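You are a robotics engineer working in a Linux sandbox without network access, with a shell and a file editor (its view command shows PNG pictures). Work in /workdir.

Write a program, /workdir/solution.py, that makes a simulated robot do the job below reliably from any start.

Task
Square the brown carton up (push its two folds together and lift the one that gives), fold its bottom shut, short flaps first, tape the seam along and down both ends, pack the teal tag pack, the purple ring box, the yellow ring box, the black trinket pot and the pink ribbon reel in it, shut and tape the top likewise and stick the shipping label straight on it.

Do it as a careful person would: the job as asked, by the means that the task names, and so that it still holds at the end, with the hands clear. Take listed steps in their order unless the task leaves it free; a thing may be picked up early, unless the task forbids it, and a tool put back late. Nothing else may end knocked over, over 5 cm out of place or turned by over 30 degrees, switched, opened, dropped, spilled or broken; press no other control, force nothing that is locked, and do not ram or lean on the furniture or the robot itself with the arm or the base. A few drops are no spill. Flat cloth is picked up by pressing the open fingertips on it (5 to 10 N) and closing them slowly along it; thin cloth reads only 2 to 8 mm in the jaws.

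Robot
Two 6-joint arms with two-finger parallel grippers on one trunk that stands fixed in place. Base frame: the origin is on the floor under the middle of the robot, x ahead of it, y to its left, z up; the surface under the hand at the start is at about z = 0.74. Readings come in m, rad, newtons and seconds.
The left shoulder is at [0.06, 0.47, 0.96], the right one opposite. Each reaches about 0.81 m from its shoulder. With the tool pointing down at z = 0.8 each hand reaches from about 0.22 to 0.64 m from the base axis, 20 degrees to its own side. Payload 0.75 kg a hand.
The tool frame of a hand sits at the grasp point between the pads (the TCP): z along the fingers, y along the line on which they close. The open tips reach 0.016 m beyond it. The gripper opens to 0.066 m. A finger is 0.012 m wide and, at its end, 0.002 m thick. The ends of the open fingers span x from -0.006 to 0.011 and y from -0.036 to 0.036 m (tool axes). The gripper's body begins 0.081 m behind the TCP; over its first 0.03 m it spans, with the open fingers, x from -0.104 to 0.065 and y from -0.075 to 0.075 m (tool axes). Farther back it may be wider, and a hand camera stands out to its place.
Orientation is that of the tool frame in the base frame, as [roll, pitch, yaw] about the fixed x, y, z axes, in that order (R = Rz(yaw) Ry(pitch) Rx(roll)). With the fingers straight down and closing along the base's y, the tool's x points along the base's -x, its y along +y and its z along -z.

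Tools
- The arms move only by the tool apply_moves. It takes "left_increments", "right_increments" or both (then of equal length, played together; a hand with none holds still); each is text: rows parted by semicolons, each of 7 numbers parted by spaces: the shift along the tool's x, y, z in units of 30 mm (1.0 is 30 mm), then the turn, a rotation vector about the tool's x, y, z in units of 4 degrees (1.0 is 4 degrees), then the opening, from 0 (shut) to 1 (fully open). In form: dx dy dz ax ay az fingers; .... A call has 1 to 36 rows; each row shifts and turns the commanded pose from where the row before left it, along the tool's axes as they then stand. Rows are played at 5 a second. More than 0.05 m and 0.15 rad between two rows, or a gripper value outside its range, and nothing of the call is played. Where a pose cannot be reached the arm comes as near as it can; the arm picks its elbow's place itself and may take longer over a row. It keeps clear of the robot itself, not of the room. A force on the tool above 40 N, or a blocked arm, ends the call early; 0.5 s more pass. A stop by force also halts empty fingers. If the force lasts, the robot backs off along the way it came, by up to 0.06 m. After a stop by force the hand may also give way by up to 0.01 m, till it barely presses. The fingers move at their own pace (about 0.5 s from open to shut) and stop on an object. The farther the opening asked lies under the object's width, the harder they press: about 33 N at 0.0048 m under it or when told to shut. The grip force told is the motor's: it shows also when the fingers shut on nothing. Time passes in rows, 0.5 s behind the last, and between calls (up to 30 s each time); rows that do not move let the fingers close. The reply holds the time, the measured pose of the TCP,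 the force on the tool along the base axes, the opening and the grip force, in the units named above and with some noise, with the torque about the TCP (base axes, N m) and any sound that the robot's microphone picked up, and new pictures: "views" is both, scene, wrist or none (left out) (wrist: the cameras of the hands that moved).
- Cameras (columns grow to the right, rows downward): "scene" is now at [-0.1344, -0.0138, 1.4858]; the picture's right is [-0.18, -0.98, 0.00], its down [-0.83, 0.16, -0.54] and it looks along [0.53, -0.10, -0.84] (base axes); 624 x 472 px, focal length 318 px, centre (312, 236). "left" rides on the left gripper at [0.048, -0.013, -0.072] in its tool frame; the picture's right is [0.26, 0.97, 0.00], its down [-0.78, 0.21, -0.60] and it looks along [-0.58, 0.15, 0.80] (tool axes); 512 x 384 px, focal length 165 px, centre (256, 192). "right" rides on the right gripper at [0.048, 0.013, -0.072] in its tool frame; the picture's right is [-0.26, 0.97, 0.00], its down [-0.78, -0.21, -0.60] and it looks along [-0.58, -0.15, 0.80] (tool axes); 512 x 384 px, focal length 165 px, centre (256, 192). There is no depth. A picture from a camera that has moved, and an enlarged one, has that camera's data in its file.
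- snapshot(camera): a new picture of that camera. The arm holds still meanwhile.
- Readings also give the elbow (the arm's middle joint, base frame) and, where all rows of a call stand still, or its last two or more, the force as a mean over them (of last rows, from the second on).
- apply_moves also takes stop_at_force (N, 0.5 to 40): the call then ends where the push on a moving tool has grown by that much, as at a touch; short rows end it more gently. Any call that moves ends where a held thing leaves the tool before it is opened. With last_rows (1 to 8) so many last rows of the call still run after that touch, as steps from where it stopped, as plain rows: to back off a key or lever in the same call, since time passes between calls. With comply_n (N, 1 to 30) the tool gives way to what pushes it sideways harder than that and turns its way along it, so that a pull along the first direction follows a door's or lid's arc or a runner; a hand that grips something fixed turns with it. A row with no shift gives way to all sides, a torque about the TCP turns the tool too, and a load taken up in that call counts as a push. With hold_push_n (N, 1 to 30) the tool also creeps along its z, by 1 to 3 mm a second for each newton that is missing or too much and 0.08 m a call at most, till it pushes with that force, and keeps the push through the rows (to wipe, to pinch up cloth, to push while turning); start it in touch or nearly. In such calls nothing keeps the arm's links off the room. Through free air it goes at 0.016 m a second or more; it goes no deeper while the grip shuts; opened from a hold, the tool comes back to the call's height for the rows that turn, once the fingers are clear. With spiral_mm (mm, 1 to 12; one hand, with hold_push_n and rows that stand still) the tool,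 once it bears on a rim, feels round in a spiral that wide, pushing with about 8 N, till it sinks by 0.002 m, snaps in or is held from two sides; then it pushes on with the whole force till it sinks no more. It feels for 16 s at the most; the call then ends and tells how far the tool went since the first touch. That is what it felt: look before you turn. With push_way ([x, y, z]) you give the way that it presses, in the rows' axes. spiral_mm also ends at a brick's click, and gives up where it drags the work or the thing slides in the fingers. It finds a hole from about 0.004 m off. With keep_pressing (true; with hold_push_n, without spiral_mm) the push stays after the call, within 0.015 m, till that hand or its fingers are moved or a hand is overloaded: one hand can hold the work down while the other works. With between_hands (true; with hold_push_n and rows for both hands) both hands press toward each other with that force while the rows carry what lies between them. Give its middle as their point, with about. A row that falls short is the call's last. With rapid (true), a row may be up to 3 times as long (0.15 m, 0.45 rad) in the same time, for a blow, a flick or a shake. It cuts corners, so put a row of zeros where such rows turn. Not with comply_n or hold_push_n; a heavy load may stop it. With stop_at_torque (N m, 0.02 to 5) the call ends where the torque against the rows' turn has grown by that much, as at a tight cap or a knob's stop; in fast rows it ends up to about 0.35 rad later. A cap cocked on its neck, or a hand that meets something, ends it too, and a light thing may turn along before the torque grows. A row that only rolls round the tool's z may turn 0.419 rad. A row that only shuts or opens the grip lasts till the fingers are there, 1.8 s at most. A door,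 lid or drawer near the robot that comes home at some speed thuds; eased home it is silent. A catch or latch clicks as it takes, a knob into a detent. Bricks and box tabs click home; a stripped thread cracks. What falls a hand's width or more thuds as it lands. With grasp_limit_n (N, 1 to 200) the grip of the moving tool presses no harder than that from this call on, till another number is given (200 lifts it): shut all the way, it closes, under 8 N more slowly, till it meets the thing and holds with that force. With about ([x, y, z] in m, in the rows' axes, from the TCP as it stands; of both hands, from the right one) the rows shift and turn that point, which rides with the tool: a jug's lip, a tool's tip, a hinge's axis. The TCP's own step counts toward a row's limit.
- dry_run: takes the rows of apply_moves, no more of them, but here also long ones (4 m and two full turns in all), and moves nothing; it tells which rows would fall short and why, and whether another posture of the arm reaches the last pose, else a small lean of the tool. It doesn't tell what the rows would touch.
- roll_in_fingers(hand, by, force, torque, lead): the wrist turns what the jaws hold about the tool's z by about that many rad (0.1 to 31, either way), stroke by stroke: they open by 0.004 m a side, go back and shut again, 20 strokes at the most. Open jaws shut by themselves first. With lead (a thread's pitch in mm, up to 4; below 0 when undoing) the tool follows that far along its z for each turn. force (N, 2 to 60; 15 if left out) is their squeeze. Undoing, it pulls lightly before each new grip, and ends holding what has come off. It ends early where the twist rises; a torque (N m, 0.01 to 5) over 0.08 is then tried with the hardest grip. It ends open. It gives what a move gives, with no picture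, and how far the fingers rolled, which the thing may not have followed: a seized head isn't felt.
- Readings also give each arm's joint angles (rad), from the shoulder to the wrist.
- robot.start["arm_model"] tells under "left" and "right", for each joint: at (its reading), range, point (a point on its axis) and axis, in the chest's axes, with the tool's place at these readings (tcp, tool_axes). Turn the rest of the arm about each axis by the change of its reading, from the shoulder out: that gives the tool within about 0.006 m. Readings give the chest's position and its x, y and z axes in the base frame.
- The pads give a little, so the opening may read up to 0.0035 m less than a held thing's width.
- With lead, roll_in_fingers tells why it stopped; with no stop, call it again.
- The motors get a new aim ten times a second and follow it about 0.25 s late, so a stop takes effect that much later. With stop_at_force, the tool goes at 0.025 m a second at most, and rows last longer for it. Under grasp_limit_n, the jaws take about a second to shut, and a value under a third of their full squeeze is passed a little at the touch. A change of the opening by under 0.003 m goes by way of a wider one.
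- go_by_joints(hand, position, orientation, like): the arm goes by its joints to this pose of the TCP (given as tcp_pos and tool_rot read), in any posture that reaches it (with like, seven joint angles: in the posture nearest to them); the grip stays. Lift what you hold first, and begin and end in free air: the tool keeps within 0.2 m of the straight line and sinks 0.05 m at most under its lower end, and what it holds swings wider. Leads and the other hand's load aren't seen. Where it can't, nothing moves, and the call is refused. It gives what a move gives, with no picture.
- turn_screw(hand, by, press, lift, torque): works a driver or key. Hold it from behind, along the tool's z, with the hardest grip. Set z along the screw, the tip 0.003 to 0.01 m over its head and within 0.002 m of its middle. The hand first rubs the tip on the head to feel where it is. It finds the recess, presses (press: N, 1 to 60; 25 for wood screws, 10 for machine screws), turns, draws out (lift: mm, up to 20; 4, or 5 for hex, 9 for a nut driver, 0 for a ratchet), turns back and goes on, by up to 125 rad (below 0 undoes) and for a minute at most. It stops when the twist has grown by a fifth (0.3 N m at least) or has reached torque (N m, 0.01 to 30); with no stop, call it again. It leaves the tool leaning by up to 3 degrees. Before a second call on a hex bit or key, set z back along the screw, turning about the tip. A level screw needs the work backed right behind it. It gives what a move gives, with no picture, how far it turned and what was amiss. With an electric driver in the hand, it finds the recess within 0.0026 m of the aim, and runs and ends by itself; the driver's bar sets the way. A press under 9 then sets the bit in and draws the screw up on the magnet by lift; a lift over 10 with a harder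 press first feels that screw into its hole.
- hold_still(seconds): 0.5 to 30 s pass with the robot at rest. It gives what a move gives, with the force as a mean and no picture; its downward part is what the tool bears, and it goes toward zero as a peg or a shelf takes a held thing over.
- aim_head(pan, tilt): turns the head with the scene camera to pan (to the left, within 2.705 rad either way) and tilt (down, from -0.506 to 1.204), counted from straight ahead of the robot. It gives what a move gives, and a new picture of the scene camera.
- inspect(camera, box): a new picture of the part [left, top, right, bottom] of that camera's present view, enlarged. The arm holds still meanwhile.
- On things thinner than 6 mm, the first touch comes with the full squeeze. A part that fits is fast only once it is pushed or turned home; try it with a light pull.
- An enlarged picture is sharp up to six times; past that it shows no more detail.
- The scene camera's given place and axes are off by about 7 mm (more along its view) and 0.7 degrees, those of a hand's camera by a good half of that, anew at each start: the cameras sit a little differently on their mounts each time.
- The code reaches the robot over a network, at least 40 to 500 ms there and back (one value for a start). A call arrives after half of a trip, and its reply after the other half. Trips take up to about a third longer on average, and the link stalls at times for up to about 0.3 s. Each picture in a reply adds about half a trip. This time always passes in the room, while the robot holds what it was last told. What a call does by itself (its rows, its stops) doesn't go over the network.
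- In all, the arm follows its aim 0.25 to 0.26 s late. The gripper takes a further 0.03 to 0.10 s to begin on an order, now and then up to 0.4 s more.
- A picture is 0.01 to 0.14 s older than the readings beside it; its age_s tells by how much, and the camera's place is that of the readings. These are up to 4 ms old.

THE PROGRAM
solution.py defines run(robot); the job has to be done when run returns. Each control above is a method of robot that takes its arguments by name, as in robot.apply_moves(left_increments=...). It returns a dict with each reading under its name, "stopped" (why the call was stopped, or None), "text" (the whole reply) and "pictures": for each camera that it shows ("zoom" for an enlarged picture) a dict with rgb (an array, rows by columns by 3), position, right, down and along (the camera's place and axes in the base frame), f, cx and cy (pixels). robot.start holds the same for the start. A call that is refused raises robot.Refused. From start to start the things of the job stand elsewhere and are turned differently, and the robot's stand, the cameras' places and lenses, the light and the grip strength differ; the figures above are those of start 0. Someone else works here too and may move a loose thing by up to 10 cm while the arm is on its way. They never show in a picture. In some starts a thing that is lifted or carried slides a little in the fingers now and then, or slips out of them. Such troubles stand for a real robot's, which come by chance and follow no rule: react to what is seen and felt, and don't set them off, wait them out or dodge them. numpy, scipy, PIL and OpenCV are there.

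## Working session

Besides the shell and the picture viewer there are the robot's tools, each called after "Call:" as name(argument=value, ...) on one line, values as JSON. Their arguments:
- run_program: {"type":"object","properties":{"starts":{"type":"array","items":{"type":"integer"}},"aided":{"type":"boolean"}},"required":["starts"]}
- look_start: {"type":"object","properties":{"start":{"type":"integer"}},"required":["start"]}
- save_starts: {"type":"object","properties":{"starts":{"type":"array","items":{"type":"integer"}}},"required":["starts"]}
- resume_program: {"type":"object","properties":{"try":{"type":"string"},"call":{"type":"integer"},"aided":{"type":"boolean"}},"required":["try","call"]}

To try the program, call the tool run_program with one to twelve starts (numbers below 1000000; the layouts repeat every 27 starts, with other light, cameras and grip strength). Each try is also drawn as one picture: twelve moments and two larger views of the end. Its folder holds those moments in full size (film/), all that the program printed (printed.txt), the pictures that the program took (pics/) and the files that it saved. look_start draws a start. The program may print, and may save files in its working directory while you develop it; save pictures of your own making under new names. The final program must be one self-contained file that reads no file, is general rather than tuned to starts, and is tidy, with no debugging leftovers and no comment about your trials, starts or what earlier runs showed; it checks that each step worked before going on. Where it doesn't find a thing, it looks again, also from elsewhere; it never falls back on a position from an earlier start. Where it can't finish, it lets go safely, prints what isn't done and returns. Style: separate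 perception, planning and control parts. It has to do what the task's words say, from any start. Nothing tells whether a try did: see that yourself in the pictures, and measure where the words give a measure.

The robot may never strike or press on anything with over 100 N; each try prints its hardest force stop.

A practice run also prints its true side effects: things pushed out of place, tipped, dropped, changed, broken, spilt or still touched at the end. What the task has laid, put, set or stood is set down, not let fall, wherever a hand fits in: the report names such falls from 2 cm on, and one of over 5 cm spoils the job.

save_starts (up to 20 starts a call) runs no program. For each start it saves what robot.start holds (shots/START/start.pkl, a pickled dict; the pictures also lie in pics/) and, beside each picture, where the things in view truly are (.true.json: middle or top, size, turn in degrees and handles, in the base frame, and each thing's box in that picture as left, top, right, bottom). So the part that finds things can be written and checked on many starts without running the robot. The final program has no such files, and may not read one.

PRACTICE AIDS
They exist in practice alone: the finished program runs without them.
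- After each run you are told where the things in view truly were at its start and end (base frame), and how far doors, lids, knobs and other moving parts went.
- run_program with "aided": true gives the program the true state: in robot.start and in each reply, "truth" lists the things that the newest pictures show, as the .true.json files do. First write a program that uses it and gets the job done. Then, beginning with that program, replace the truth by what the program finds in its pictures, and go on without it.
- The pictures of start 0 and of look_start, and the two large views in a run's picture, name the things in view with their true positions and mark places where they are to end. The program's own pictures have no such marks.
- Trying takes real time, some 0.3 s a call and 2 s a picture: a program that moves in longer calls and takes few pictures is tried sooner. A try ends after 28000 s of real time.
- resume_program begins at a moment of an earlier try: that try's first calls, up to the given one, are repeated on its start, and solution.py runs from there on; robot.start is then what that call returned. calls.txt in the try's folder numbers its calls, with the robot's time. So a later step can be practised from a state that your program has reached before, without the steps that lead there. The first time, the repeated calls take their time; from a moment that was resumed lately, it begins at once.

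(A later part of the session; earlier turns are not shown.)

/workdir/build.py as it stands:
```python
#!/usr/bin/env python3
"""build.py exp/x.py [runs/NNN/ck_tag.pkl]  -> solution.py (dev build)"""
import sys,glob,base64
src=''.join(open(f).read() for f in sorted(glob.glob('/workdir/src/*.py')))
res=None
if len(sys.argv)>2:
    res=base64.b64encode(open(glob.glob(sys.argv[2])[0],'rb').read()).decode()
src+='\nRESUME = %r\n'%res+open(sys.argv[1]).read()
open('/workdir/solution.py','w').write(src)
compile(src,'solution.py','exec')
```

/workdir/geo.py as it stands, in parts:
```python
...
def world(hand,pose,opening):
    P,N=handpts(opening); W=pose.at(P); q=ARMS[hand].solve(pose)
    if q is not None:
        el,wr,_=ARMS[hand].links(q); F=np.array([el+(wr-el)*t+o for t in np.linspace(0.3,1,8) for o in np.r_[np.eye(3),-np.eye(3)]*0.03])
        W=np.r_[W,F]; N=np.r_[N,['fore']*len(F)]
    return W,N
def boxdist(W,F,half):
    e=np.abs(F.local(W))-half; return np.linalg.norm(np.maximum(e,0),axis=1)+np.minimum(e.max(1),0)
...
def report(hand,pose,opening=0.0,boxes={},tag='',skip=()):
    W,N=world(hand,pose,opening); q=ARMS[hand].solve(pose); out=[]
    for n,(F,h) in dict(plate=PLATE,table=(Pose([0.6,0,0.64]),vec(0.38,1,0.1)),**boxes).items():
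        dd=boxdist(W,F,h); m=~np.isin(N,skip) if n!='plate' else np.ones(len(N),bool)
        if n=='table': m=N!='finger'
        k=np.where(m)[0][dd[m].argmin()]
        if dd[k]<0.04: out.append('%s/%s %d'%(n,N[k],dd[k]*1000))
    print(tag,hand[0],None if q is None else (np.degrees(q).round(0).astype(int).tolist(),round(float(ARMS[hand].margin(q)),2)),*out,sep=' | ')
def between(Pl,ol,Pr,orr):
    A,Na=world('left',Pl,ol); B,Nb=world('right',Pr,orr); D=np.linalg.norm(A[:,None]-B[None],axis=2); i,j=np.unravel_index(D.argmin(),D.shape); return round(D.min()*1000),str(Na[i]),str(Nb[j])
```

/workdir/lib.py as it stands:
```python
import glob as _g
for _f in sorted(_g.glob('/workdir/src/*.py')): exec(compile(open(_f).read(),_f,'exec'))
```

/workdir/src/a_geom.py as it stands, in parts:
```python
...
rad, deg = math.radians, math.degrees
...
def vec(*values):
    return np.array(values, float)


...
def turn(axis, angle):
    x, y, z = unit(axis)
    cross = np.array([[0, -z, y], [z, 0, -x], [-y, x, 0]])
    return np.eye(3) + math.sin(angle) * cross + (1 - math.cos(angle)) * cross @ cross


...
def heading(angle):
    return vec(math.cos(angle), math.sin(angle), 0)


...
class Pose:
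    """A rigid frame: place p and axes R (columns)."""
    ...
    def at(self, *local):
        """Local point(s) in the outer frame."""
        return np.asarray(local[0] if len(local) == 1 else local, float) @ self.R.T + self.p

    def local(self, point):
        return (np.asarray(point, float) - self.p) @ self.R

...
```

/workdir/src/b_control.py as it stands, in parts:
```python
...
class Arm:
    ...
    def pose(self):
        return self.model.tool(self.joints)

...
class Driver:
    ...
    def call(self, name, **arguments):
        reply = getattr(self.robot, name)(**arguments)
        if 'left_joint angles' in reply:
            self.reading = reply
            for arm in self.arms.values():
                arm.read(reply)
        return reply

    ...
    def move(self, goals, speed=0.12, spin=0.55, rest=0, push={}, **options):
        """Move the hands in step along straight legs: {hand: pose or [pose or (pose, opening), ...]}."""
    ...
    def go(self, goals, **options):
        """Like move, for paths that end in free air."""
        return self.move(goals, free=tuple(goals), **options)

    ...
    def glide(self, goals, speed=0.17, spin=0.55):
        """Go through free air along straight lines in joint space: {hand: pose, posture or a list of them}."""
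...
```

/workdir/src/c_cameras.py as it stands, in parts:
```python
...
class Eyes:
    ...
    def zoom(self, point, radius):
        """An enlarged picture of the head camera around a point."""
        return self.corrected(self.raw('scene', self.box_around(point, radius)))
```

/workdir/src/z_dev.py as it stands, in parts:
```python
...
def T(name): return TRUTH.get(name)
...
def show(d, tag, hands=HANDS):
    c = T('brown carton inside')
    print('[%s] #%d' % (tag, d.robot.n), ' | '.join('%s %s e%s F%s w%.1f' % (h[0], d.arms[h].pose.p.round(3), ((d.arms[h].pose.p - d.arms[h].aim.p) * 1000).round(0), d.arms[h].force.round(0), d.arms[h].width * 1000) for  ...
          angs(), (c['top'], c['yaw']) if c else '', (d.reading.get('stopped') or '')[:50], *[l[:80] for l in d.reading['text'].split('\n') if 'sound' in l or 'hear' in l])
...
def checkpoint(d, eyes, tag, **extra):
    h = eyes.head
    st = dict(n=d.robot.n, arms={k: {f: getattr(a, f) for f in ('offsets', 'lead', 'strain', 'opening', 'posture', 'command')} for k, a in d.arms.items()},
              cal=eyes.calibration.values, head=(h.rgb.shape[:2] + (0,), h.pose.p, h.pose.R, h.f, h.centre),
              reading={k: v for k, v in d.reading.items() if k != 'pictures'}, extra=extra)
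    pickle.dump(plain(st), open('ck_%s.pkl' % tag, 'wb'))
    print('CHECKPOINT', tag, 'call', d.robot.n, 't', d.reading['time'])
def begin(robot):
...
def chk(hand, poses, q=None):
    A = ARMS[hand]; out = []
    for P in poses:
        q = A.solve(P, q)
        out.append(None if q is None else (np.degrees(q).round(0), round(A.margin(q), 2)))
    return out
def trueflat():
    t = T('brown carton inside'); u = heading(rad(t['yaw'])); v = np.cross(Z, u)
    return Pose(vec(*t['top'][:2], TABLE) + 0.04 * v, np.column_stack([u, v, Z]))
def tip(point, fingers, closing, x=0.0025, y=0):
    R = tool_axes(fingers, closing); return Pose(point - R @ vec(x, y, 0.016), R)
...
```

```bash
cd /workdir && cat > exp/e18.py <<'EOF'
def run(robot):
    d,eyes,st=begin(robot)
    C=trueflat(); u,v=C.R[:,0],C.R[:,1]
    U=-0.01
    def L(uu,vv,h): return tip(C.at(uu,vv,h),u*0.32+v*0.14-Z*0.94,v,x=0.011,y=0.002)
    def Rr(uu,vv,h): return tip(C.at(uu,vv,h),-u*0.45-Z*0.89,v,x=-0.006)
    def where(): print('   tip',C.local(d.left.pose.at(0.011,0.002,0.016)))
    d.left.opening=0; d.right.opening=0.04
    print(chk('left',[L(U,-0.127,0.007),L(U,-0.08,0.007)]),chk('right',[Rr(U,0.02,0.01),Rr(0.27,0,0)]))
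    P=U+0.02
    d.glide({'left':[L(U,-0.127,0.25),L(U,-0.127,0.07)],'right':[Rr(P+.1,0.02,0.25),Rr(P+.03,0.02,0.06)]})
    d.go({'left':L(U,-0.127,0.02),'right':Rr(P,0.02,0.025)},speed=0.08); show(d,'low'); where()
    h=0.005
    d.go({'left':L(U,-0.127,h)},speed=0.04); where()
    d.move({'right':Rr(P,0.02,0.011)},speed=0.05); d.move({'right':Rr(P,0.02,0.010)},push={'right':-14*Z}); show(d,'pin',['right'])
    d.move({'left':L(U,-0.119,h)},speed=0.04); show(d,'in',['left']); where()
    d.move({'left':L(U,-0.119,h)},push={'left':4*v}); show(d,'in',['left']); where()
    checkpoint(d,eyes,'in',C=C)
    def arc(th,r=0.074): return L(U,-0.045-r*math.cos(rad(th)),h+r*math.sin(rad(th)))
    for t in (8,16,25,35):
        d.move({'left':arc(t)},speed=0.04,push={'left':3*v}); show(d,'arc%d'%t,['left'])
    eyes.zoom(C.at(0.0,-0.05,0.02),0.12); show(d,'look',[])
    checkpoint(d,eyes,'arc',C=C,h=h)
EOF
./build.py exp/e18.py runs/020_start7/ck_cal.pkl
```

```text
(no output)
```

Call:
resume_program(try="020_start7", call=29, aided=true)

```text
start 7: the program ran to its end; ended at 55 s after 23 calls; force stops 0; side effects: carton left is still touched; carton left top is still touched; picture: runs/028_start7/film.png
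truly, at the start (base frame, m): brown carton middle [0.419, -0.052, 0.742], turned -85.0 degrees; teal tag pack middle [0.54, 0.212, 0.76], turned -90.0 degrees; brown carton inside top [0.379, -0.055, 0.818], turned -85.0 degrees; purple ring box middle [0.369, 0.262, 0.768], turned -90.0 degrees; yellow ring box middle [0.369, 0.162, 0.768], turned -90.0 degrees; black trinket pot middle [0.456, 0.262, 0.771], turned -90.0 degrees; pink ribbon reel middle [0.456, 0.162, 0.761], turned -90.0 degrees; shipping label middle [0.66, 0.194, 0.815], turned -89.0 degrees; brown carton left bottom flap middle [0.336, -0.023, 0.748], turned to 0.0 degrees (shut 90.0, open 0.0); brown carton front bottom flap middle [0.335, -0.058, 0.742], turned to 0.0 degrees (shut 90.0, open 0.0); black work board middle [0.454, 0.212, 0.744], turned -90.0 degrees; brown carton left wall middle [0.416, -0.017, 0.748], turned to 2.0 degrees (shut 90.0, open 0.0); brown carton back bottom flap middle [0.347, -0.208, 0.751], turned to 0.0 degrees (shut 90.0, open 0.0); brown carton back wall middle [0.431, -0.201, 0.751], turned to 178.0 degrees (shut 90.0, open 0.0); brown carton left top flap middle [0.496, -0.01, 0.748], turned to 0.0 degrees (shut 90.0, open 0.0); brown carton front top flap middle [0.502, -0.045, 0.742], turned to 0.0 degrees (shut 90.0, open 0.0)
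truly, at the end (base frame, m): brown carton middle [0.419, -0.052, 0.742], turned -85.0 degrees; teal tag pack middle [0.54, 0.212, 0.76], turned -90.0 degrees; purple ring box middle [0.369, 0.262, 0.768], turned -90.0 degrees; yellow ring box middle [0.369, 0.162, 0.768], turned -90.0 degrees; pink ribbon reel middle [0.456, 0.162, 0.761], turned -90.0 degrees; shipping label middle [0.66, 0.194, 0.815], turned -89.0 degrees; brown carton left wall middle [0.416, -0.017, 0.748], turned to 2.0 degrees (shut 90.0, open 0.0); brown carton left bottom flap middle [0.337, -0.023, 0.749], turned to -0.9 degrees (shut 90.0, open 0.0); brown carton front bottom flap middle [0.335, -0.058, 0.742], turned to 0.0 degrees (shut 90.0, open 0.0); brown carton front top flap middle [0.503, -0.045, 0.742], turned to 0.1 degrees (shut 90.0, open 0.0); brown carton left top flap middle [0.496, -0.01, 0.748], turned to 0.0 degrees (shut 90.0, open 0.0); brown carton back wall middle [0.431, -0.201, 0.751], turned to 178.0 degrees (shut 90.0, open 0.0); brown carton back top flap middle [0.515, -0.194, 0.751], turned to 0.0 degrees (shut 90.0, open 0.0); brown carton back bottom flap middle [0.347, -0.208, 0.751], turned to 0.0 degrees (shut 90.0, open 0.0); brown carton right bottom flap middle [0.354, -0.242, 0.744], turned to -0.0 degrees (shut 90.0, open 0.0); black work board middle [0.454, 0.212, 0.744], turned -90.0 degrees
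truly, parts that move: brown carton left bottom flap turns from 90 (shut) to 0 (open) degrees: 0 at the start, -3.7 to 0 on the way, -0.9 at the end; brown carton front bottom flap turns from 90 (shut) to 0 (open) degrees: 0 at the start, 0 to 0 on the way, 0 at the end; brown carton left wall turns from 90 (shut) to 0 (open) degrees: 2 at the start, 2 to 2 on the way, 2 at the end; brown carton back bottom flap turns from 90 (shut) to 0 (open) degrees: 0 at the start, 0 to 0 on the way, 0 at the end; brown carton back wall turns from 90 (shut) to 0 (open) degrees: 178 at the start, 178 to 178 on the way, 178 at the end; brown carton left top flap turns from 90 (shut) to 0 (open) degrees: 0 at the start, 0 to 0 on the way, 0 at the end; brown carton front top flap turns from 90 (shut) to 0 (open) degrees: 0 at the start, 0 to 0.1 on the way, 0.1 at the end; brown carton right bottom flap turns from 90 (shut) to 0 (open) degrees: -0 at the start, -0 to -0 on the way, -0 at the end
[(array([-67.,  47.,  78.,   4.,  35.,  14.]), np.float64(0.33)), (array([-62.,  49.,  72.,   1.,  38.,  21.]), np.float64(0.28))] [(array([ 41.,  49.,  75.,  32.,  44., 105.]), np.float64(0.29)), (array([  8.,  34., 110.,  42.,  43.,  61.]), np.float64(0.55))]
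  MISS left 0.013 Pose([ 0.2877 -0.0584  0.8283], z=[ 0.167 -0.306 -0.937], y=[0.983 0.131 0.132]) time: 40.4
 , tilt: [-0.122, 0.881]
[low] #33 l [ 0.288 -0.055  0.773] e[-0.  1. -2.] F[0. 1. 2.] w0.0 | r [ 0.443 -0.064  0.779] e[ 1. -1. -1.] F[-5. -3.  1.] w40.3 lw=2 bw=178 ([0.379, -0.055, 0.818], -85.0) 
   tip [-0.0138 -0.1268  0.0153]
   tip [-0.009  -0.1269  0.0042]
[pin] #39 r [ 0.44  -0.062  0.766] e[ 0. -1. -1.] F[-1. -2. 18.] w39.8 lw=2 bw=178 ([0.379, -0.055, 0.818], -85.0) 
[in] #41 l [ 0.297 -0.057  0.763] e[ 1.  1. -1.] F[-3.  5.  1.] w0.0 lw=2 bw=178 ([0.379, -0.055, 0.818], -85.0) 
   tip [-0.011  -0.1176  0.0043]
[in] #43 l [ 0.298 -0.057  0.762] e[ 2.  1. -1.] F[-6.  2.  1.] w0.0 lw=2 bw=178 ([0.379, -0.055, 0.818], -85.0) 
   tip [-0.0108 -0.1172  0.0038]
CHECKPOINT in call 43 t 48.5
[arc8] #45 l [ 0.297 -0.056  0.766] e[ 1.  1. -7.] F[-3. -3. -4.] w0.0 lbf=-4 lw=2 bw=178 ([0.38, -0.055, 0.818], -85.0) 
[arc16] #47 l [ 0.313 -0.051  0.78 ] e[15.  6. -4.] F[ 0. -0. -2.] w0.0 lw=2 bw=178 ([0.38, -0.055, 0.818], -85.0) 
[arc25] #49 l [ 0.313 -0.052  0.79 ] e[11.  5. -5.] F[ 1. -0. -2.] w0.0 lw=2 bw=178 ([0.38, -0.055, 0.818], -85.0) 
[arc35] #51 l [ 0.321 -0.051  0.802] e[12.  6. -4.] F[-1. -1. -3.] w0.0 lw=2 bw=178 ([0.38, -0.055, 0.818], -85.0) 
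[look] #52  lw=2 bw=178 ([0.38, -0.055, 0.818], -85.0) 
CHECKPOINT arc call 52 t 54.2
```

```bash
cd /workdir && cat > exp/e19.py <<'EOF'
def run(robot):
    d,eyes,st=begin(robot)
    C=st['C']; u,v=C.R[:,0],C.R[:,1]
    U=-0.01; h=0.005
    def L(uu,vv,h): return tip(C.at(uu,vv,h),u*0.32+v*0.14-Z*0.94,v,x=0.011,y=0.002)
    def where(): return C.local(d.left.pose.at(0.011,0.002,0.016))
    def A(): return (T('brown carton left bottom flap') or {}).get('now')
    def arc(th,r=0.072): return L(U,-0.045-r*math.cos(rad(th)),h+r*math.sin(rad(th)))
    d.move({'left':arc(0)},speed=0.04,push={'left':8*v}); show(d,'push',['left'])
    for t in (4,8,12,16,20,25,30,40):
        n=v*math.cos(rad(t))-Z*math.sin(rad(t))
        d.move({'left':arc(t)},speed=0.04,push={'left':8*n+2*np.cross(u,n)}); print(t,A(),where(),d.left.force,(T('brown carton') or {}).get('centre'))
    eyes.zoom(C.at(0.0,-0.05,0.02),0.12); show(d,'look')
    d.go({'left':arc(40,0.11)}); show(d,'off',['left']); print(A())
    d.call('hold_still',seconds=5); print(A())
EOF
./build.py exp/e19.py runs/028_start7/ck_in.pkl
```

```text
(no output)
```

Call:
resume_program(try="028_start7", call=43, aided=true)

```text
start 7: the program crashed; ended at 60 s after 21 calls; force stops 0; side effects: carton left is still touched; carton left top is still touched; picture: runs/029_start7/film.png
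truly, at the start (base frame, m): brown carton middle [0.419, -0.052, 0.742], turned -85.0 degrees; teal tag pack middle [0.54, 0.212, 0.76], turned -90.0 degrees; brown carton inside top [0.379, -0.055, 0.818], turned -85.0 degrees; purple ring box middle [0.369, 0.262, 0.768], turned -90.0 degrees; yellow ring box middle [0.369, 0.162, 0.768], turned -90.0 degrees; black trinket pot middle [0.456, 0.262, 0.771], turned -90.0 degrees; pink ribbon reel middle [0.456, 0.162, 0.761], turned -90.0 degrees; shipping label middle [0.66, 0.194, 0.815], turned -89.0 degrees; brown carton left bottom flap middle [0.336, -0.023, 0.748], turned to 0.0 degrees (shut 90.0, open 0.0); brown carton front bottom flap middle [0.335, -0.058, 0.742], turned to 0.0 degrees (shut 90.0, open 0.0); black work board middle [0.454, 0.212, 0.744], turned -90.0 degrees; brown carton left wall middle [0.416, -0.017, 0.748], turned to 2.0 degrees (shut 90.0, open 0.0); brown carton back bottom flap middle [0.347, -0.208, 0.751], turned to 0.0 degrees (shut 90.0, open 0.0); brown carton back wall middle [0.431, -0.201, 0.751], turned to 178.0 degrees (shut 90.0, open 0.0); brown carton left top flap middle [0.496, -0.01, 0.748], turned to 0.0 degrees (shut 90.0, open 0.0); brown carton front top flap middle [0.502, -0.045, 0.742], turned to 0.0 degrees (shut 90.0, open 0.0)
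truly, at the end (base frame, m): brown carton middle [0.421, -0.052, 0.742], turned -85.0 degrees; teal tag pack middle [0.54, 0.212, 0.76], turned -90.0 degrees; purple ring box middle [0.369, 0.262, 0.768], turned -90.0 degrees; yellow ring box middle [0.369, 0.162, 0.768], turned -90.0 degrees; black trinket pot middle [0.456, 0.262, 0.771], turned -90.0 degrees; pink ribbon reel middle [0.456, 0.162, 0.761], turned -90.0 degrees; shipping label middle [0.66, 0.194, 0.815], turned -89.0 degrees; brown carton left wall middle [0.418, -0.017, 0.748], turned to 2.0 degrees (shut 90.0, open 0.0); brown carton left bottom flap middle [0.338, -0.024, 0.748], turned to 0.3 degrees (shut 90.0, open 0.0); brown carton front bottom flap middle [0.337, -0.059, 0.742], turned to 0.0 degrees (shut 90.0, open 0.0); brown carton front top flap middle [0.504, -0.045, 0.742], turned to 0.1 degrees (shut 90.0, open 0.0); brown carton left top flap middle [0.497, -0.01, 0.748], turned to 0.0 degrees (shut 90.0, open 0.0); brown carton back wall middle [0.433, -0.201, 0.751], turned to 178.0 degrees (shut 90.0, open 0.0); brown carton back top flap middle [0.517, -0.194, 0.751], turned to 0.0 degrees (shut 90.0, open 0.0); brown carton back bottom flap middle [0.35, -0.208, 0.751], turned to 0.0 degrees (shut 90.0, open 0.0); brown carton right bottom flap middle [0.356, -0.243, 0.744], turned to -0.0 degrees (shut 90.0, open 0.0)
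truly, parts that move: brown carton left bottom flap turns from 90 (shut) to 0 (open) degrees: 0 at the start, -13.4 to 0.3 on the way, 0.3 at the end; brown carton front bottom flap turns from 90 (shut) to 0 (open) degrees: 0 at the start, 0 to 0 on the way, 0 at the end; brown carton left wall turns from 90 (shut) to 0 (open) degrees: 2 at the start, 2 to 2 on the way, 2 at the end; brown carton back bottom flap turns from 90 (shut) to 0 (open) degrees: 0 at the start, 0 to 0 on the way, 0 at the end; brown carton back wall turns from 90 (shut) to 0 (open) degrees: 178 at the start, 178 to 178 on the way, 178 at the end; brown carton left top flap turns from 90 (shut) to 0 (open) degrees: 0 at the start, 0 to 0 on the way, 0 at the end; brown carton front top flap turns from 90 (shut) to 0 (open) degrees: 0 at the start, 0 to 0.1 on the way, 0.1 at the end; brown carton right bottom flap turns from 90 (shut) to 0 (open) degrees: -0 at the start, -0 to -0 on the way, -0 at the end
[push] #45 l [ 0.297 -0.057  0.761] e[-1.  1. -2.] F[-11.   4.   3.] w0.0 lw=2 bw=178 ([0.38, -0.055, 0.818], -85.0) 
4 -0.9 [-0.011  -0.117   0.0047] [-7.7 -2.  -3.2] [0.419, -0.052, 0.742]
8 -4.0 [-0.0093 -0.1162  0.0099] [-5.6 -2.8 -3.5] [0.42, -0.052, 0.742]
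12 -7.9 [-0.01   -0.1153  0.0141] [-7.9 -1.9 -4. ] [0.42, -0.052, 0.742]
16 -10.8 [-0.0101 -0.1143  0.0183] [-7.4 -3.6  0. ] [0.42, -0.052, 0.742]
20 -13.4 [-0.0113 -0.1131  0.0227] [-7.8 -4.2 -2.9] [0.421, -0.052, 0.742]
25 0.3 [-0.0258 -0.0721  0.031 ] [ 0.   0.1 -2.8] [0.421, -0.052, 0.742]
30 0.3 [-0.0256 -0.0733  0.0347] [ 0.3  0.  -2.9] [0.421, -0.052, 0.742]
40 0.3 [-0.0243 -0.0715  0.0418] [ 0.  -0.3 -3.1] [0.421, -0.052, 0.742]
[look] #62 l [ 0.342 -0.04   0.8  ] e[ 27.  16. -10.] F[ 0. -0. -3.] w0.0 | r [ 0.442 -0.062  0.766] e[ 3. -0. -1.] F[-0. -1. 19.] w39.8 lw=2 bw=178 ([0.381, -0.055, 0.818], -85.0) 
Traceback (most recent call last):
  File "solution.py", line 691, in run
    d.go({'left':arc(40,0.11)}); show(d,'off',['left']); print(A())
    ~~~~^^^^^^^^^^^^^^^^^^^^^^^
  File "solution.py", line 310, in go
    return self.move(goals, free=tuple(goals), **options)
           ~~~~~~~~~^^^^^^^^^^^^^^^^^^^^^^^^^^^^^^^^^^^^^
  File "solution.py", line 306, in move
    return self.play(paths, **options)
           ~~~~~~~~~^^^^^^^^^^^^^^^^^^
  File "solution.py", line 272, in play
    stopped = self.call('apply_moves', views='none', **texts, **options)['stopped']
              ~~~~~~~~~^^^^^^^^^^^^^^^^^^^^^^^^^^^^^^^^^^^^^^^^^^^^^^^^^
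  File "solution.py", line 252, in call
    reply = getattr(self.robot, name)(**arguments)
  File "solution.py", line 602, in g
    r = f(**k); self.note(r)
Refused: row 1 steps farther than a row can; nothing moved
```

```bash
cd /workdir
cat >> geo.py <<'EOF'
def tube(C,th,T=0.0034):
    """panels of the lying carton at wall angle th (deg): name -> (frame, half sizes), walls and flaps together"""
    t=rad(th); e=vec(math.cos(t),0,math.sin(t)); n=vec(-math.sin(t),0,math.cos(t)); A=vec(-.11,0,T); B=vec(.11,0,T); Rw=np.column_stack([e,Y,n])
    return {'left':(C@Pose(A+.075*e+T/2*n,Rw),vec(.075,.12,T/2)),'right':(C@Pose(B+.075*e-T/2*n,Rw),vec(.075,.12,T/2)),'back':(C@Pose(A+.15*e+.11*X+T/2*Z),vec(.11,.12,T/2))}
def clear(hand,pose,opening,boxes,skip=()):
    W,N=world(hand,pose,opening); m=~np.isin(N,skip); out={}
    for n,(F,h) in boxes.items():
        dd=boxdist(W[m],F,h); out[n]=(round(dd.min()*1000),str(N[m][dd.argmin()]))
    return out
EOF
cat > tmp/c.py <<'EOF'
from geo import *
for cy in (-0.03,-0.143):
  u=-Y; v=X; C=Pose([0.445,cy,0.74],np.column_stack([u,v,Z]))
  for tau in (40,45):
   for psi in (-15,-30,-45):
    for s in (1,-1):
      w=turn(Z,rad(psi))@v
      L=lambda uu,vv,h: tip(C.at(uu,vv,h),w*math.sin(rad(tau))-Z*math.cos(rad(tau)),s*w,x=0.0025,y=s*0.002)
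      P=L(0.015,-.105,.006)
      best={}
      for th in range(30,121,5):
        for k,x in clear('left',P,0,tube(C,th)).items():
          if k not in best or x<best[k][:2]: best[k]=x+(th,)
      report('left',L(0.015,-.128,.005),tag='%.2f t%d p%d s%d %s'%(cy,tau,psi,s,[best['left'],best['back']]))
EOF
python3 - < tmp/c.py
```

```text
-0.03 t40 p-15 s1 [(1, 'finger', 30), (-1, 'rail', 60)] | l | ([-76, 50, 80, 56, 42, -12], 0.26) | plate/rail 2 | table/rail 27
-0.03 t40 p-15 s-1 [(3, 'finger', 30), (-1, 'rail', 60)] | l | ([-76, 50, 82, -123, -42, -13], 0.27) | plate/rail 3 | table/rail 26
-0.03 t40 p-30 s1 [(-1, 'cube', 60), (-1, 'rail', 60)] | l | ([-73, 46, 90, 66, 29, -9], 0.33) | plate/d405 -5 | table/rail 24
-0.03 t40 p-30 s-1 [(-1, 'd405', 70), (-1, 'rail', 60)] | l | ([-73, 46, 91, -113, -28, -10], 0.34) | plate/rail 11 | table/rail 24
-0.03 t40 p-45 s1 [(-2, 'cube', 55), (-1, 'rail', 60)] | l | ([-70, 44, 96, 78, 16, -7], 0.38) | plate/d405 -9 | table/rail 24
-0.03 t40 p-45 s-1 [(-2, 'd405', 90), (-1, 'rail', 60)] | l | ([-69, 43, 96, -101, -15, -8], 0.38) | plate/wrist 27 | table/rail 24
-0.03 t45 p-15 s1 [(4, 'finger', 30), (-1, 'rail', 55)] | l | ([-77, 51, 82, 65, 44, -21], 0.25) | plate/d405 -1 | table/rail 18
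-0.03 t45 p-15 s-1 [(3, 'finger', 30), (-1, 'rail', 55)] | l | ([-77, 51, 84, 66, 43, 158], 0.14) | plate/rail 0 | table/rail 18
-0.03 t45 p-30 s1 [(1, 'cube', 55), (-1, 'rail', 55)] | l | ([-74, 47, 92, 80, 30, -23], 0.32) | plate/d405 -11 | table/rail 14
-0.03 t45 p-30 s-1 [(-1, 'd405', 100), (-1, 'rail', 55)] | l | ([-74, 46, 93, 81, 30, 155], 0.19) | plate/wrist 7 | table/rail 14
-0.03 t45 p-45 s1 [(-2, 'cube', 65), (-1, 'rail', 55)] | l | ([-70, 44, 99, -75, -18, 146], 0.35) | plate/d405 -17 | table/rail 14
-0.03 t45 p-45 s-1 [(-2, 'd405', 80), (-1, 'rail', 55)] | l | ([-70, 44, 99, -74, -18, -35], 0.38) | plate/wrist 17 | table/rail 14
-0.14 t40 p-15 s1 [(1, 'finger', 30), (-1, 'rail', 60)] | l | None | plate/rail 2 | table/rail 27
-0.14 t40 p-15 s-1 [(3, 'finger', 30), (-1, 'rail', 60)] | l | ([-78, 79, 20, 39, 66, -165], -0.24) | plate/rail 3 | table/rail 26
-0.14 t40 p-30 s1 [(-1, 'cube', 60), (-1, 'rail', 60)] | l | ([-77, 67, 46, 41, 45, 20], -0.02) | plate/d405 -5 | table/rail 24
-0.14 t40 p-30 s-1 [(-1, 'd405', 70), (-1, 'rail', 60)] | l | ([-76, 66, 48, 42, 44, -161], -0.0) | plate/rail 11 | table/rail 24
-0.14 t40 p-45 s1 [(-2, 'cube', 55), (-1, 'rail', 60)] | l | ([-74, 61, 58, 38, 30, 33], 0.08) | plate/d405 -9 | table/rail 24
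-0.14 t40 p-45 s-1 [(-2, 'd405', 90), (-1, 'rail', 60)] | l | ([-73, 60, 59, 38, 29, -147], 0.09) | plate/wrist 27 | table/rail 24
-0.14 t45 p-15 s1 [(4, 'finger', 30), (-1, 'rail', 55)] | l | ([-80, 80, 21, 45, 64, 10], -0.26) | plate/d405 -1 | table/rail 18
-0.14 t45 p-15 s-1 [(3, 'finger', 30), (-1, 'rail', 55)] | l | ([-79, 76, 28, 46, 62, -172], -0.19) | plate/rail 0 | table/rail 18
-0.14 t45 p-30 s1 [(1, 'cube', 55), (-1, 'rail', 55)] | l | ([-78, 66, 51, 51, 42, 10], -0.0) | plate/d405 -11 | table/rail 14
-0.14 t45 p-30 s-1 [(-1, 'd405', 100), (-1, 'rail', 55)] | l | ([-77, 65, 53, -128, -41, 9], 0.01) | plate/wrist 7 | table/rail 14
-0.14 t45 p-45 s1 [(-2, 'cube', 65), (-1, 'rail', 55)] | l | ([-74, 60, 63, 53, 26, 18], 0.1) | plate/d405 -17 | table/rail 14
-0.14 t45 p-45 s-1 [(-2, 'd405', 80), (-1, 'rail', 55)] | l | ([-74, 59, 64, 54, 25, -163], 0.06) | plate/wrist 17 | table/rail 14
```

```bash
cd /workdir && cat > tmp/c.py <<'EOF'
from geo import *
u=heading(rad(-85)); v=np.cross(Z,u); C=Pose([0.419,-0.052,0.74],np.column_stack([u,v,Z]))
Lp=tip(C.at(0.03,0.0,.01),u*.6+0.1*v-Z*.8,v,x=0.011); report('left',Lp,0.04)
for tau in (45,50):
  for psi in (0,15,30):
    for s in (1,-1):
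      w=turn(Z,rad(psi))@v
      R=lambda uu,vv,h: tip(C.at(uu,vv,h),w*math.sin(rad(tau))-Z*math.cos(rad(tau)),s*w,y=-s*0.033)
      report('right',R(0.085,-.125,.006),0.066,tag='t%d p%d s%d %s'%(tau,psi,s,between(Lp,0.04,R(0.085,-.05,.07),0.066)))
EOF
python3 - < tmp/c.py
```

```text
 | l | ([-53, 57, 63, -29, 29, 52], 0.15)
t45 p0 s1 (4, 'd405', 'finger') | r | ([70, 29, 125, -87, 40, -128], 0.63) | plate/rail 9
t45 p0 s-1 (6, 'd405', 'finger') | r | ([70, 30, 124, -86, 40, 51], 0.62) | plate/rail 9
t45 p15 s1 (3, 'd405', 'finger') | r | ([66, 27, 131, 70, -33, 60], 0.67) | plate/rail 10 | table/rail 39
t45 p15 s-1 (3, 'd405', 'finger') | r | ([67, 27, 130, 71, -33, -121], 0.66) | plate/rail 8 | table/rail 39
t45 p30 s1 (7, 'd405', 'finger') | r | ([61, 26, 135, 40, -29, 73], 0.64) | plate/rail 18 | table/rail 39
t45 p30 s-1 (7, 'd405', 'finger') | r | ([62, 26, 135, 42, -29, -108], 0.65) | plate/d405 -1 | table/rail 39
t50 p0 s1 (8, 'd405', 'finger') | r | ([72, 31, 126, 88, -45, 59], 0.6) | plate/rail 5 | table/rail 34
t50 p0 s-1 (5, 'd405', 'finger') | r | ([73, 31, 125, 89, -45, -121], 0.59) | plate/rail 5 | table/rail 34
t50 p15 s1 (7, 'd405', 'finger') | r | ([68, 29, 133, 64, -40, 68], 0.64) | plate/rail 6 | table/rail 31
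t50 p15 s-1 (5, 'd405', 'finger') | r | ([69, 29, 132, 65, -40, -113], 0.63) | plate/d405 1 | table/rail 31
t50 p30 s1 (8, 'd405', 'finger') | r | ([62, 27, 138, 36, -37, 79], 0.6) | plate/wrist 12 | table/rail 31
t50 p30 s-1 (11, 'd405', 'finger') | r | ([63, 27, 137, 37, -37, -102], 0.61) | plate/d405 -7 | table/rail 31
```

```bash
cd /workdir && cat > exp/e20.py <<'EOF'
def run(robot):
    d,eyes,st=begin(robot)
    C=trueflat(); u,v=C.R[:,0],C.R[:,1]
    U=0.09; tau=45; w=turn(Z,rad(20))@v; f=w*math.sin(rad(tau))-Z*math.cos(rad(tau))
    def L(uu,vv,h): return tip(C.at(uu,vv,h),u*0.45+0.05*v-Z*0.89,-v,x=-0.006)
    def R(uu,vv,h): return tip(C.at(uu,vv,h),f,w,y=-0.033)
    def where(): return C.local(d.right.pose.at(0.0025,-0.033,0.016))
    def A(): return (T('brown carton back bottom flap') or {}).get('now')
    d.left.opening=0.04
    d.glide({'left':[L(0,0.01,0.25),L(0,0.01,0.06)],'right':[R(U,-0.128,0.25),R(U,-0.128,0.06)]})
    d.go({'right':R(U,-0.128,0.02),'left':L(0.0,0.01,0.025)},speed=0.08); show(d,'low'); print(where())
    h=0.0055
    d.go({'right':R(U,-0.128,h)},speed=0.04); print(where())
    d.move({'left':L(0,0.01,0.010)},speed=0.05); d.move({'left':L(0,0.01,0.009)},push={'left':-14*Z}); show(d,'pin',['left'])
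    d.move({'right':R(U,-0.116,h)},speed=0.04); show(d,'in',['right']); print(where(),A())
    checkpoint(d,eyes,'in',C=C)
    def arc(th,r=0.07): return R(U,-0.045-r*math.cos(rad(th)),h+r*math.sin(rad(th)))
    def step(tag,P):
        d.move({'right':P},speed=0.05); print(tag,A(),where(),d.right.force,(T('brown carton') or {}).get('centre'))
    for t in (5,10,20,30): step(t,arc(t))
    step('deep',arc(25,0.06))
    step('back',arc(10,0.06))
    step('back',arc(2,0.06))
    for t in (20,45,60): step(t,arc(t,0.06))
    for t in (45,30,15): step(t,arc(t,0.06))
    for t in (45,70,90): step(t,arc(t,0.06))
    eyes.zoom(C.at(0.05,-0.05,0.02),0.15); show(d,'look')
    for t in (70,50,30): step(t,arc(t,0.06))
    d.call('hold_still',seconds=5); print(A())
EOF
./build.py exp/e20.py runs/020_start7/ck_cal.pkl
```

```text
(no output)
```

Call:
resume_program(try="020_start7", call=29, aided=true)

```text
start 7: the program ran to its end; ended at 84 s after 54 calls; force stops 0; side effects: carton left is still touched; picture: runs/030_start7/film.png
truly, at the start (base frame, m): brown carton middle [0.419, -0.052, 0.742], turned -85.0 degrees; teal tag pack middle [0.54, 0.212, 0.76], turned -90.0 degrees; brown carton inside top [0.379, -0.055, 0.818], turned -85.0 degrees; purple ring box middle [0.369, 0.262, 0.768], turned -90.0 degrees; yellow ring box middle [0.369, 0.162, 0.768], turned -90.0 degrees; black trinket pot middle [0.456, 0.262, 0.771], turned -90.0 degrees; pink ribbon reel middle [0.456, 0.162, 0.761], turned -90.0 degrees; shipping label middle [0.66, 0.194, 0.815], turned -89.0 degrees; brown carton left bottom flap middle [0.336, -0.023, 0.748], turned to 0.0 degrees (shut 90.0, open 0.0); brown carton front bottom flap middle [0.335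, -0.058, 0.742], turned to 0.0 degrees (shut 90.0, open 0.0); black work board middle [0.454, 0.212, 0.744], turned -90.0 degrees; brown carton left wall middle [0.416, -0.017, 0.748], turned to 2.0 degrees (shut 90.0, open 0.0); brown carton back bottom flap middle [0.347, -0.208, 0.751], turned to 0.0 degrees (shut 90.0, open 0.0); brown carton back wall middle [0.431, -0.201, 0.751], turned to 178.0 degrees (shut 90.0, open 0.0); brown carton left top flap middle [0.496, -0.01, 0.748], turned to 0.0 degrees (shut 90.0, open 0.0); brown carton front top flap middle [0.502, -0.045, 0.742], turned to 0.0 degrees (shut 90.0, open 0.0)
truly, at the end (base frame, m): brown carton middle [0.443, -0.041, 0.742], turned -75.0 degrees; teal tag pack middle [0.54, 0.212, 0.76], turned -90.0 degrees; brown carton inside top [0.405, -0.051, 0.818], turned -75.0 degrees; purple ring box middle [0.369, 0.262, 0.768], turned -90.0 degrees; yellow ring box middle [0.369, 0.162, 0.768], turned -90.0 degrees; black trinket pot middle [0.456, 0.262, 0.771], turned -90.0 degrees; pink ribbon reel middle [0.456, 0.162, 0.761], turned -90.0 degrees; shipping label middle [0.66, 0.194, 0.815], turned -89.0 degrees; brown carton left wall middle [0.434, -0.007, 0.748], turned to 2.0 degrees (shut 90.0, open 0.0); brown carton front top flap middle [0.524, -0.019, 0.742], turned to 0.1 degrees (shut 90.0, open 0.0); brown carton left top flap middle [0.511, 0.014, 0.748], turned to 0.0 degrees (shut 90.0, open 0.0); brown carton front bottom flap middle [0.362, -0.062, 0.742], turned to 0.1 degrees (shut 90.0, open 0.0); brown carton back bottom flap middle [0.402, -0.207, 0.763], turned to -19.3 degrees (shut 90.0, open 0.0); brown carton left bottom flap middle [0.357, -0.027, 0.748], turned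 to 0.0 degrees (shut 90.0, open 0.0); brown carton right bottom flap middle [0.413, -0.24, 0.744], turned to -0.0 degrees (shut 90.0, open 0.0); brown carton back wall middle [0.481, -0.186, 0.751], turned to 178.0 degrees (shut 90.0, open 0.0)
truly, parts that move: brown carton left bottom flap turns from 90 (shut) to 0 (open) degrees: 0 at the start, 0 to 0 on the way, 0 at the end; brown carton front bottom flap turns from 90 (shut) to 0 (open) degrees: 0 at the start, 0 to 0.1 on the way, 0.1 at the end; brown carton left wall turns from 90 (shut) to 0 (open) degrees: 2 at the start, 2 to 2 on the way, 2 at the end; brown carton back bottom flap turns from 90 (shut) to 0 (open) degrees: 0 at the start, -44.4 to 0.7 on the way, -19.3 at the end; brown carton back wall turns from 90 (shut) to 0 (open) degrees: 178 at the start, 178 to 178 on the way, 178 at the end; brown carton left top flap turns from 90 (shut) to 0 (open) degrees: 0 at the start, 0 to 0 on the way, 0 at the end; brown carton front top flap turns from 90 (shut) to 0 (open) degrees: 0 at the start, 0 to 0.1 on the way, 0.1 at the end; brown carton right bottom flap turns from 90 (shut) to 0 (open) degrees: -0 at the start, -0.2 to -0 on the way, -0 at the end
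  MISS left 0.016 Pose([ 0.4278 -0.0489  0.817 ], z=[ 0.089 -0.445 -0.891], y=[-0.993 -0.11  -0.045]) time: 42.6
 , tilt: [-0.122, 0.881]
[low] #35 l [ 0.428 -0.046  0.775] e[-0.  1. -3.] F[-0.  1.  2.] w39.9 | r [ 0.311 -0.15   0.794] e[ 0. -0. -0.] F[-2. -3.  3.] w66.1 lw=2 bw=178 ([0.379, -0.055, 0.818], -85.0) 
[ 0.0907 -0.128   0.0193]
[ 0.0882 -0.1234  0.0108]
[pin] #41 l [ 0.427 -0.049  0.765] e[-0.  0. -1.] F[-1.  3. 18.] w40.1 lw=2 bw=178 ([0.385, -0.056, 0.818], -86.0) 
[in] #43 r [ 0.318 -0.148  0.776] e[-5.  1. -4.] F[-6. -3.  6.] w65.8 lw=2 bw=178 ([0.385, -0.056, 0.818], -86.0) 
[ 0.0894 -0.1215  0.0012] 0.4
CHECKPOINT in call 43 t 49.9
5 -0.1 [ 0.0916 -0.118   0.0066] [-2.4  0.1 -4.1] [0.425, -0.053, 0.742]
10 -3.1 [ 0.0918 -0.1178  0.0099] [-1.   2.1 -5.4] [0.425, -0.053, 0.742]
20 -10.8 [ 0.0932 -0.1177  0.0202] [-2.7  1.3 -7.6] [0.425, -0.053, 0.742]
30 -18.1 [ 0.0939 -0.115   0.0298] [-2.4  1.  -8.3] [0.426, -0.053, 0.742]
deep -12.8 [ 0.0936 -0.109   0.0217] [-8.  -5.   1.5] [0.429, -0.051, 0.742]
back -5.5 [ 0.0937 -0.1084  0.0101] [-0.8 -0.9  1. ] [0.429, -0.051, 0.742]
back -5.4 [ 0.0923 -0.1081  0.0046] [-5.  -4.4  6. ] [0.429, -0.051, 0.742]
20 -12.2 [ 0.095  -0.1055  0.0172] [-1.5  0.1 -6.7] [0.429, -0.051, 0.742]
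45 -26.4 [ 0.0945 -0.0991  0.0354] [-5.3 -1.1 -6.8] [0.43, -0.051, 0.742]
60 -33.9 [ 0.0963 -0.0858  0.0439] [-5.4 -3.6 -5. ] [0.434, -0.049, 0.742]
45 -29.4 [ 0.0955 -0.0907  0.0409] [ 0.1 -0.2 -0.9] [0.434, -0.048, 0.742]
30 -18.7 [ 0.0947 -0.0984  0.0301] [0.8 0.7 2.1] [0.434, -0.048, 0.742]
15 -14.3 [ 0.0935 -0.1038  0.0162] [0.9 0.5 2.6] [0.434, -0.048, 0.742]
45 -26.6 [ 0.0934 -0.0943  0.0401] [-2.5  0.1 -6.2] [0.434, -0.048, 0.742]
70 -36.5 [ 0.0934 -0.0784  0.0484] [-7.2 -3.3 -4. ] [0.437, -0.046, 0.742]
90 -44.3 [ 0.0924 -0.0563  0.0541] [-7.6 -5.5 -0.1] [0.443, -0.041, 0.742]
[look] #76 l [ 0.445 -0.039  0.766] e[17. 10. -0.] F[ 4.  1. 15.] w39.0 | r [ 0.384 -0.145  0.828] e[-10.  -3. -12.] F[-8. -6. -0.] w65.8 lw=2 bbf=-44 bw=178 ([0.405, -0.051, 0.818], -75.0) 
70 -36.0 [ 0.0946 -0.0698  0.0525] [ 2.   3.8 -4.1] [0.443, -0.041, 0.742]
50 -19.3 [ 0.0938 -0.0848  0.0459] [1.5 0.8 0.8] [0.443, -0.041, 0.742]
30 -19.3 [ 0.094  -0.0985  0.03  ] [1.4 0.4 2.6] [0.443, -0.041, 0.742]
-19.3
```

```bash
cd /workdir
cat > exp/e21.py <<'EOF'
def run(robot):
    d,eyes,st=begin(robot)
    C=trueflat(); u,v=C.R[:,0],C.R[:,1]
    U=0.10; tau=45; w=turn(Z,rad(12))@v; f=w*math.sin(rad(tau))-Z*math.cos(rad(tau))
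    def L(uu,vv,h): return tip(C.at(uu,vv,h),u*0.45+0.05*v-Z*0.89,-v,x=-0.006)
    def R(uu,vv,h): return tip(C.at(uu,vv,h),f,w,y=-0.033)
    def where(): return C.local(d.right.pose.at(0.0025,-0.033,0.016))
    def A(n='back bottom flap'): return (T('brown carton '+n) or {}).get('now')
    d.left.opening=0.05
    d.glide({'left':[L(0.01,0.0,0.25),L(0.01,0.0,0.06)],'right':[R(U,-0.135,0.25),R(U,-0.135,0.06)]})
    d.go({'right':R(U,-0.135,0.02),'left':L(0.01,0.0,0.025)},speed=0.08)
    h=0.005
    d.go({'right':R(U,-0.135,h)},speed=0.04); print(where())
    d.move({'left':L(0.01,0.0,0.010)},speed=0.05); d.move({'left':L(0.01,0.0,0.009)},push={'left':-16*Z}); show(d,'pin',['left'])
    d.move({'right':R(U,-0.115,h)},speed=0.04); show(d,'in',['right']); print(where(),A())
    def arc(th,r=0.07,uu=U): return R(uu,-0.045-r*math.cos(rad(th)),h+r*math.sin(rad(th)))
    def step(tag,P,**k):
        d.move({'right':P},speed=0.05,**k); print(tag,A(),where(),d.right.force,(T('brown carton') or {}).get('centre'))
    step('up',[arc(10),arc(20),arc(30),arc(40)])
    step('side',arc(40,uu=0.205))
    step('down',R(0.205,-0.085,0.018))
    step('down',R(0.205,-0.08,0.006))
    step('pin',R(0.205,-0.08,0.005),push={'right':-15*Z})
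    d.go({'left':L(0.01,0,0.08)}); show(d,'free')
    print(T('brown carton'))
    checkpoint(d,eyes,'pin',C=C)
    C=trueflat(); u,v=C.R[:,0],C.R[:,1]
    def S(uu,h,tau=32): return tip(C.at(uu,-0.04,h),u*math.sin(rad(tau))-Z*math.cos(rad(tau)),u,y=-0.033)
    def wl(): return C.local(d.left.pose.at(0.0025,-0.033,0.016))
    d.left.opening=0.066
    print(chk('left',[S(-0.125,0.003)]))
    d.glide({'left':[S(-0.12,0.12),S(-0.125,0.05)]})
    d.go({'left':S(-0.125,0.015)},speed=0.06); d.go({'left':S(-0.125,0.003)},speed=0.04); print(wl())
    d.move({'left':S(-0.104,0.003)},speed=0.04); print(wl()); show(d,'inA')
    checkpoint(d,eyes,'inA',C=C)
    for t in (6,12,20,28,36):
        r=0.213; d.move({'left':S(0.11-r*math.cos(rad(t)),0.003+r*math.sin(rad(t)),32+t/3)},speed=0.05,push={'left':3*u}); print(t,A('left wall'),A(),A('right bottom flap'),wl(),d.left.force)
    eyes.zoom(C.at(0.05,-0.05,0.05),0.22); show(d,'look')
    checkpoint(d,eyes,'up',C=C)
EOF
./build.py exp/e21.py runs/020_start7/ck_cal.pkl
```

```text
(no output)
```

Call:
resume_program(try="020_start7", call=29, aided=true)

```text
start 7: the program crashed; ended at 62 s after 26 calls; force stops 0; side effects: carton left is still touched; carton back bottom is still touched; picture: runs/031_start7/film.png
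truly, at the start (base frame, m): brown carton middle [0.419, -0.052, 0.742], turned -85.0 degrees; teal tag pack middle [0.54, 0.212, 0.76], turned -90.0 degrees; brown carton inside top [0.379, -0.055, 0.818], turned -85.0 degrees; purple ring box middle [0.369, 0.262, 0.768], turned -90.0 degrees; yellow ring box middle [0.369, 0.162, 0.768], turned -90.0 degrees; black trinket pot middle [0.456, 0.262, 0.771], turned -90.0 degrees; pink ribbon reel middle [0.456, 0.162, 0.761], turned -90.0 degrees; shipping label middle [0.66, 0.194, 0.815], turned -89.0 degrees; brown carton left bottom flap middle [0.336, -0.023, 0.748], turned to 0.0 degrees (shut 90.0, open 0.0); brown carton front bottom flap middle [0.335, -0.058, 0.742], turned to 0.0 degrees (shut 90.0, open 0.0); black work board middle [0.454, 0.212, 0.744], turned -90.0 degrees; brown carton left wall middle [0.416, -0.017, 0.748], turned to 2.0 degrees (shut 90.0, open 0.0); brown carton back bottom flap middle [0.347, -0.208, 0.751], turned to 0.0 degrees (shut 90.0, open 0.0); brown carton back wall middle [0.431, -0.201, 0.751], turned to 178.0 degrees (shut 90.0, open 0.0); brown carton left top flap middle [0.496, -0.01, 0.748], turned to 0.0 degrees (shut 90.0, open 0.0); brown carton front top flap middle [0.502, -0.045, 0.742], turned to 0.0 degrees (shut 90.0, open 0.0)
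truly, at the end (base frame, m): brown carton middle [0.423, -0.048, 0.743], turned -82.0 degrees; brown carton inside top [0.384, -0.055, 0.819], turned -82.0 degrees; purple ring box middle [0.369, 0.262, 0.768], turned -90.0 degrees; yellow ring box middle [0.369, 0.162, 0.768], turned -90.0 degrees; black trinket pot middle [0.456, 0.262, 0.771], turned -90.0 degrees; pink ribbon reel middle [0.456, 0.162, 0.761], turned -90.0 degrees; shipping label middle [0.66, 0.194, 0.815], turned -89.0 degrees; brown carton left wall middle [0.419, -0.014, 0.749], turned to 2.0 degrees (shut 90.0, open 0.0); brown carton right bottom flap middle [0.37, -0.243, 0.743], turned to -0.0 degrees (shut 90.0, open 0.0); brown carton back bottom flap middle [0.362, -0.209, 0.75], turned to 0.5 degrees (shut 90.0, open 0.0); brown carton front bottom flap middle [0.341, -0.06, 0.743], turned to 1.3 degrees (shut 90.0, open 0.0); brown carton front top flap middle [0.507, -0.037, 0.743], turned to 0.0 degrees (shut 90.0, open 0.0); brown carton left bottom flap middle [0.339, -0.025, 0.75], turned to -1.1 degrees (shut 90.0, open 0.0); brown carton left top flap middle [0.498, -0.002, 0.749], turned to 0.0 degrees (shut 90.0, open 0.0); brown carton back wall middle [0.445, -0.197, 0.75], turned to 178.0 degrees (shut 90.0, open 0.0); brown carton back top flap middle [0.528, -0.185, 0.75], turned to 0.0 degrees (shut 90.0, open 0.0)
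truly, parts that move: brown carton left bottom flap turns from 90 (shut) to 0 (open) degrees: 0 at the start, -1.1 to 0 on the way, -1.1 at the end; brown carton front bottom flap turns from 90 (shut) to 0 (open) degrees: 0 at the start, 0 to 1.3 on the way, 1.3 at the end; brown carton left wall turns from 90 (shut) to 0 (open) degrees: 2 at the start, 2 to 2 on the way, 2 at the end; brown carton back bottom flap turns from 90 (shut) to 0 (open) degrees: 0 at the start, -26.5 to 0.5 on the way, 0.5 at the end; brown carton back wall turns from 90 (shut) to 0 (open) degrees: 178 at the start, 178 to 178 on the way, 178 at the end; brown carton left top flap turns from 90 (shut) to 0 (open) degrees: 0 at the start, 0 to 0 on the way, 0 at the end; brown carton front top flap turns from 90 (shut) to 0 (open) degrees: 0 at the start, 0 to 0 on the way, 0 at the end; brown carton right bottom flap turns from 90 (shut) to 0 (open) degrees: -0 at the start, -0 to -0 on the way, -0 at the end
  MISS left 0.016 Pose([ 0.4188 -0.0597  0.817 ], z=[ 0.089 -0.445 -0.891], y=[-0.993 -0.11  -0.045]) time: 43.4
 , tilt: [-0.122, 0.881]
[ 0.0987 -0.1333  0.0044]
[pin] #41 l [ 0.419 -0.059  0.766] e[0. 1. 0.] F[-2.  3. 20.] w50.0 lw=2 bw=178 ([0.38, -0.056, 0.818], -85.0) 
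[in] #43 r [ 0.317 -0.161  0.777] e[-9. -1. -3.] F[-16. -11.  18.] w65.4 lw=2 bw=178 ([0.38, -0.056, 0.818], -85.0) 
[ 0.1013 -0.1241  0.0026] 0.0
up -26.2 [ 0.1034 -0.1072  0.0411] [-6.5 -2.5 -6.2] [0.424, -0.05, 0.742]
side -8.5 [ 0.2064 -0.1007  0.0504] [ 0.4  3.1 -2.5] [0.425, -0.049, 0.742]
down -5.8 [ 0.205  -0.0835  0.0185] [-1.3 -1.1  3.2] [0.425, -0.049, 0.742]
down 0.5 [ 0.2047 -0.0794  0.0115] [-10.7  -7.5  19.7] [0.424, -0.049, 0.742]
pin 0.5 [ 0.2044 -0.0791  0.0101] [-8.5 -6.  29. ] [0.424, -0.048, 0.742]
Traceback (most recent call last):
  File "solution.py", line 701, in run
    d.go({'left':L(0.01,0,0.08)}); show(d,'free')
    ~~~~^^^^^^^^^^^^^^^^^^^^^^^^^
  File "solution.py", line 310, in go
    return self.move(goals, free=tuple(goals), **options)
           ~~~~~~~~~^^^^^^^^^^^^^^^^^^^^^^^^^^^^^^^^^^^^^
  File "solution.py", line 306, in move
    return self.play(paths, **options)
           ~~~~~~~~~^^^^^^^^^^^^^^^^^^
  File "solution.py", line 272, in play
    stopped = self.call('apply_moves', views='none', **texts, **options)['stopped']
              ~~~~~~~~~^^^^^^^^^^^^^^^^^^^^^^^^^^^^^^^^^^^^^^^^^^^^^^^^^
  File "solution.py", line 252, in call
    reply = getattr(self.robot, name)(**arguments)
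  File "solution.py", line 602, in g
    r = f(**k); self.note(r)
Refused: row 1 steps farther than a row can; nothing moved
```

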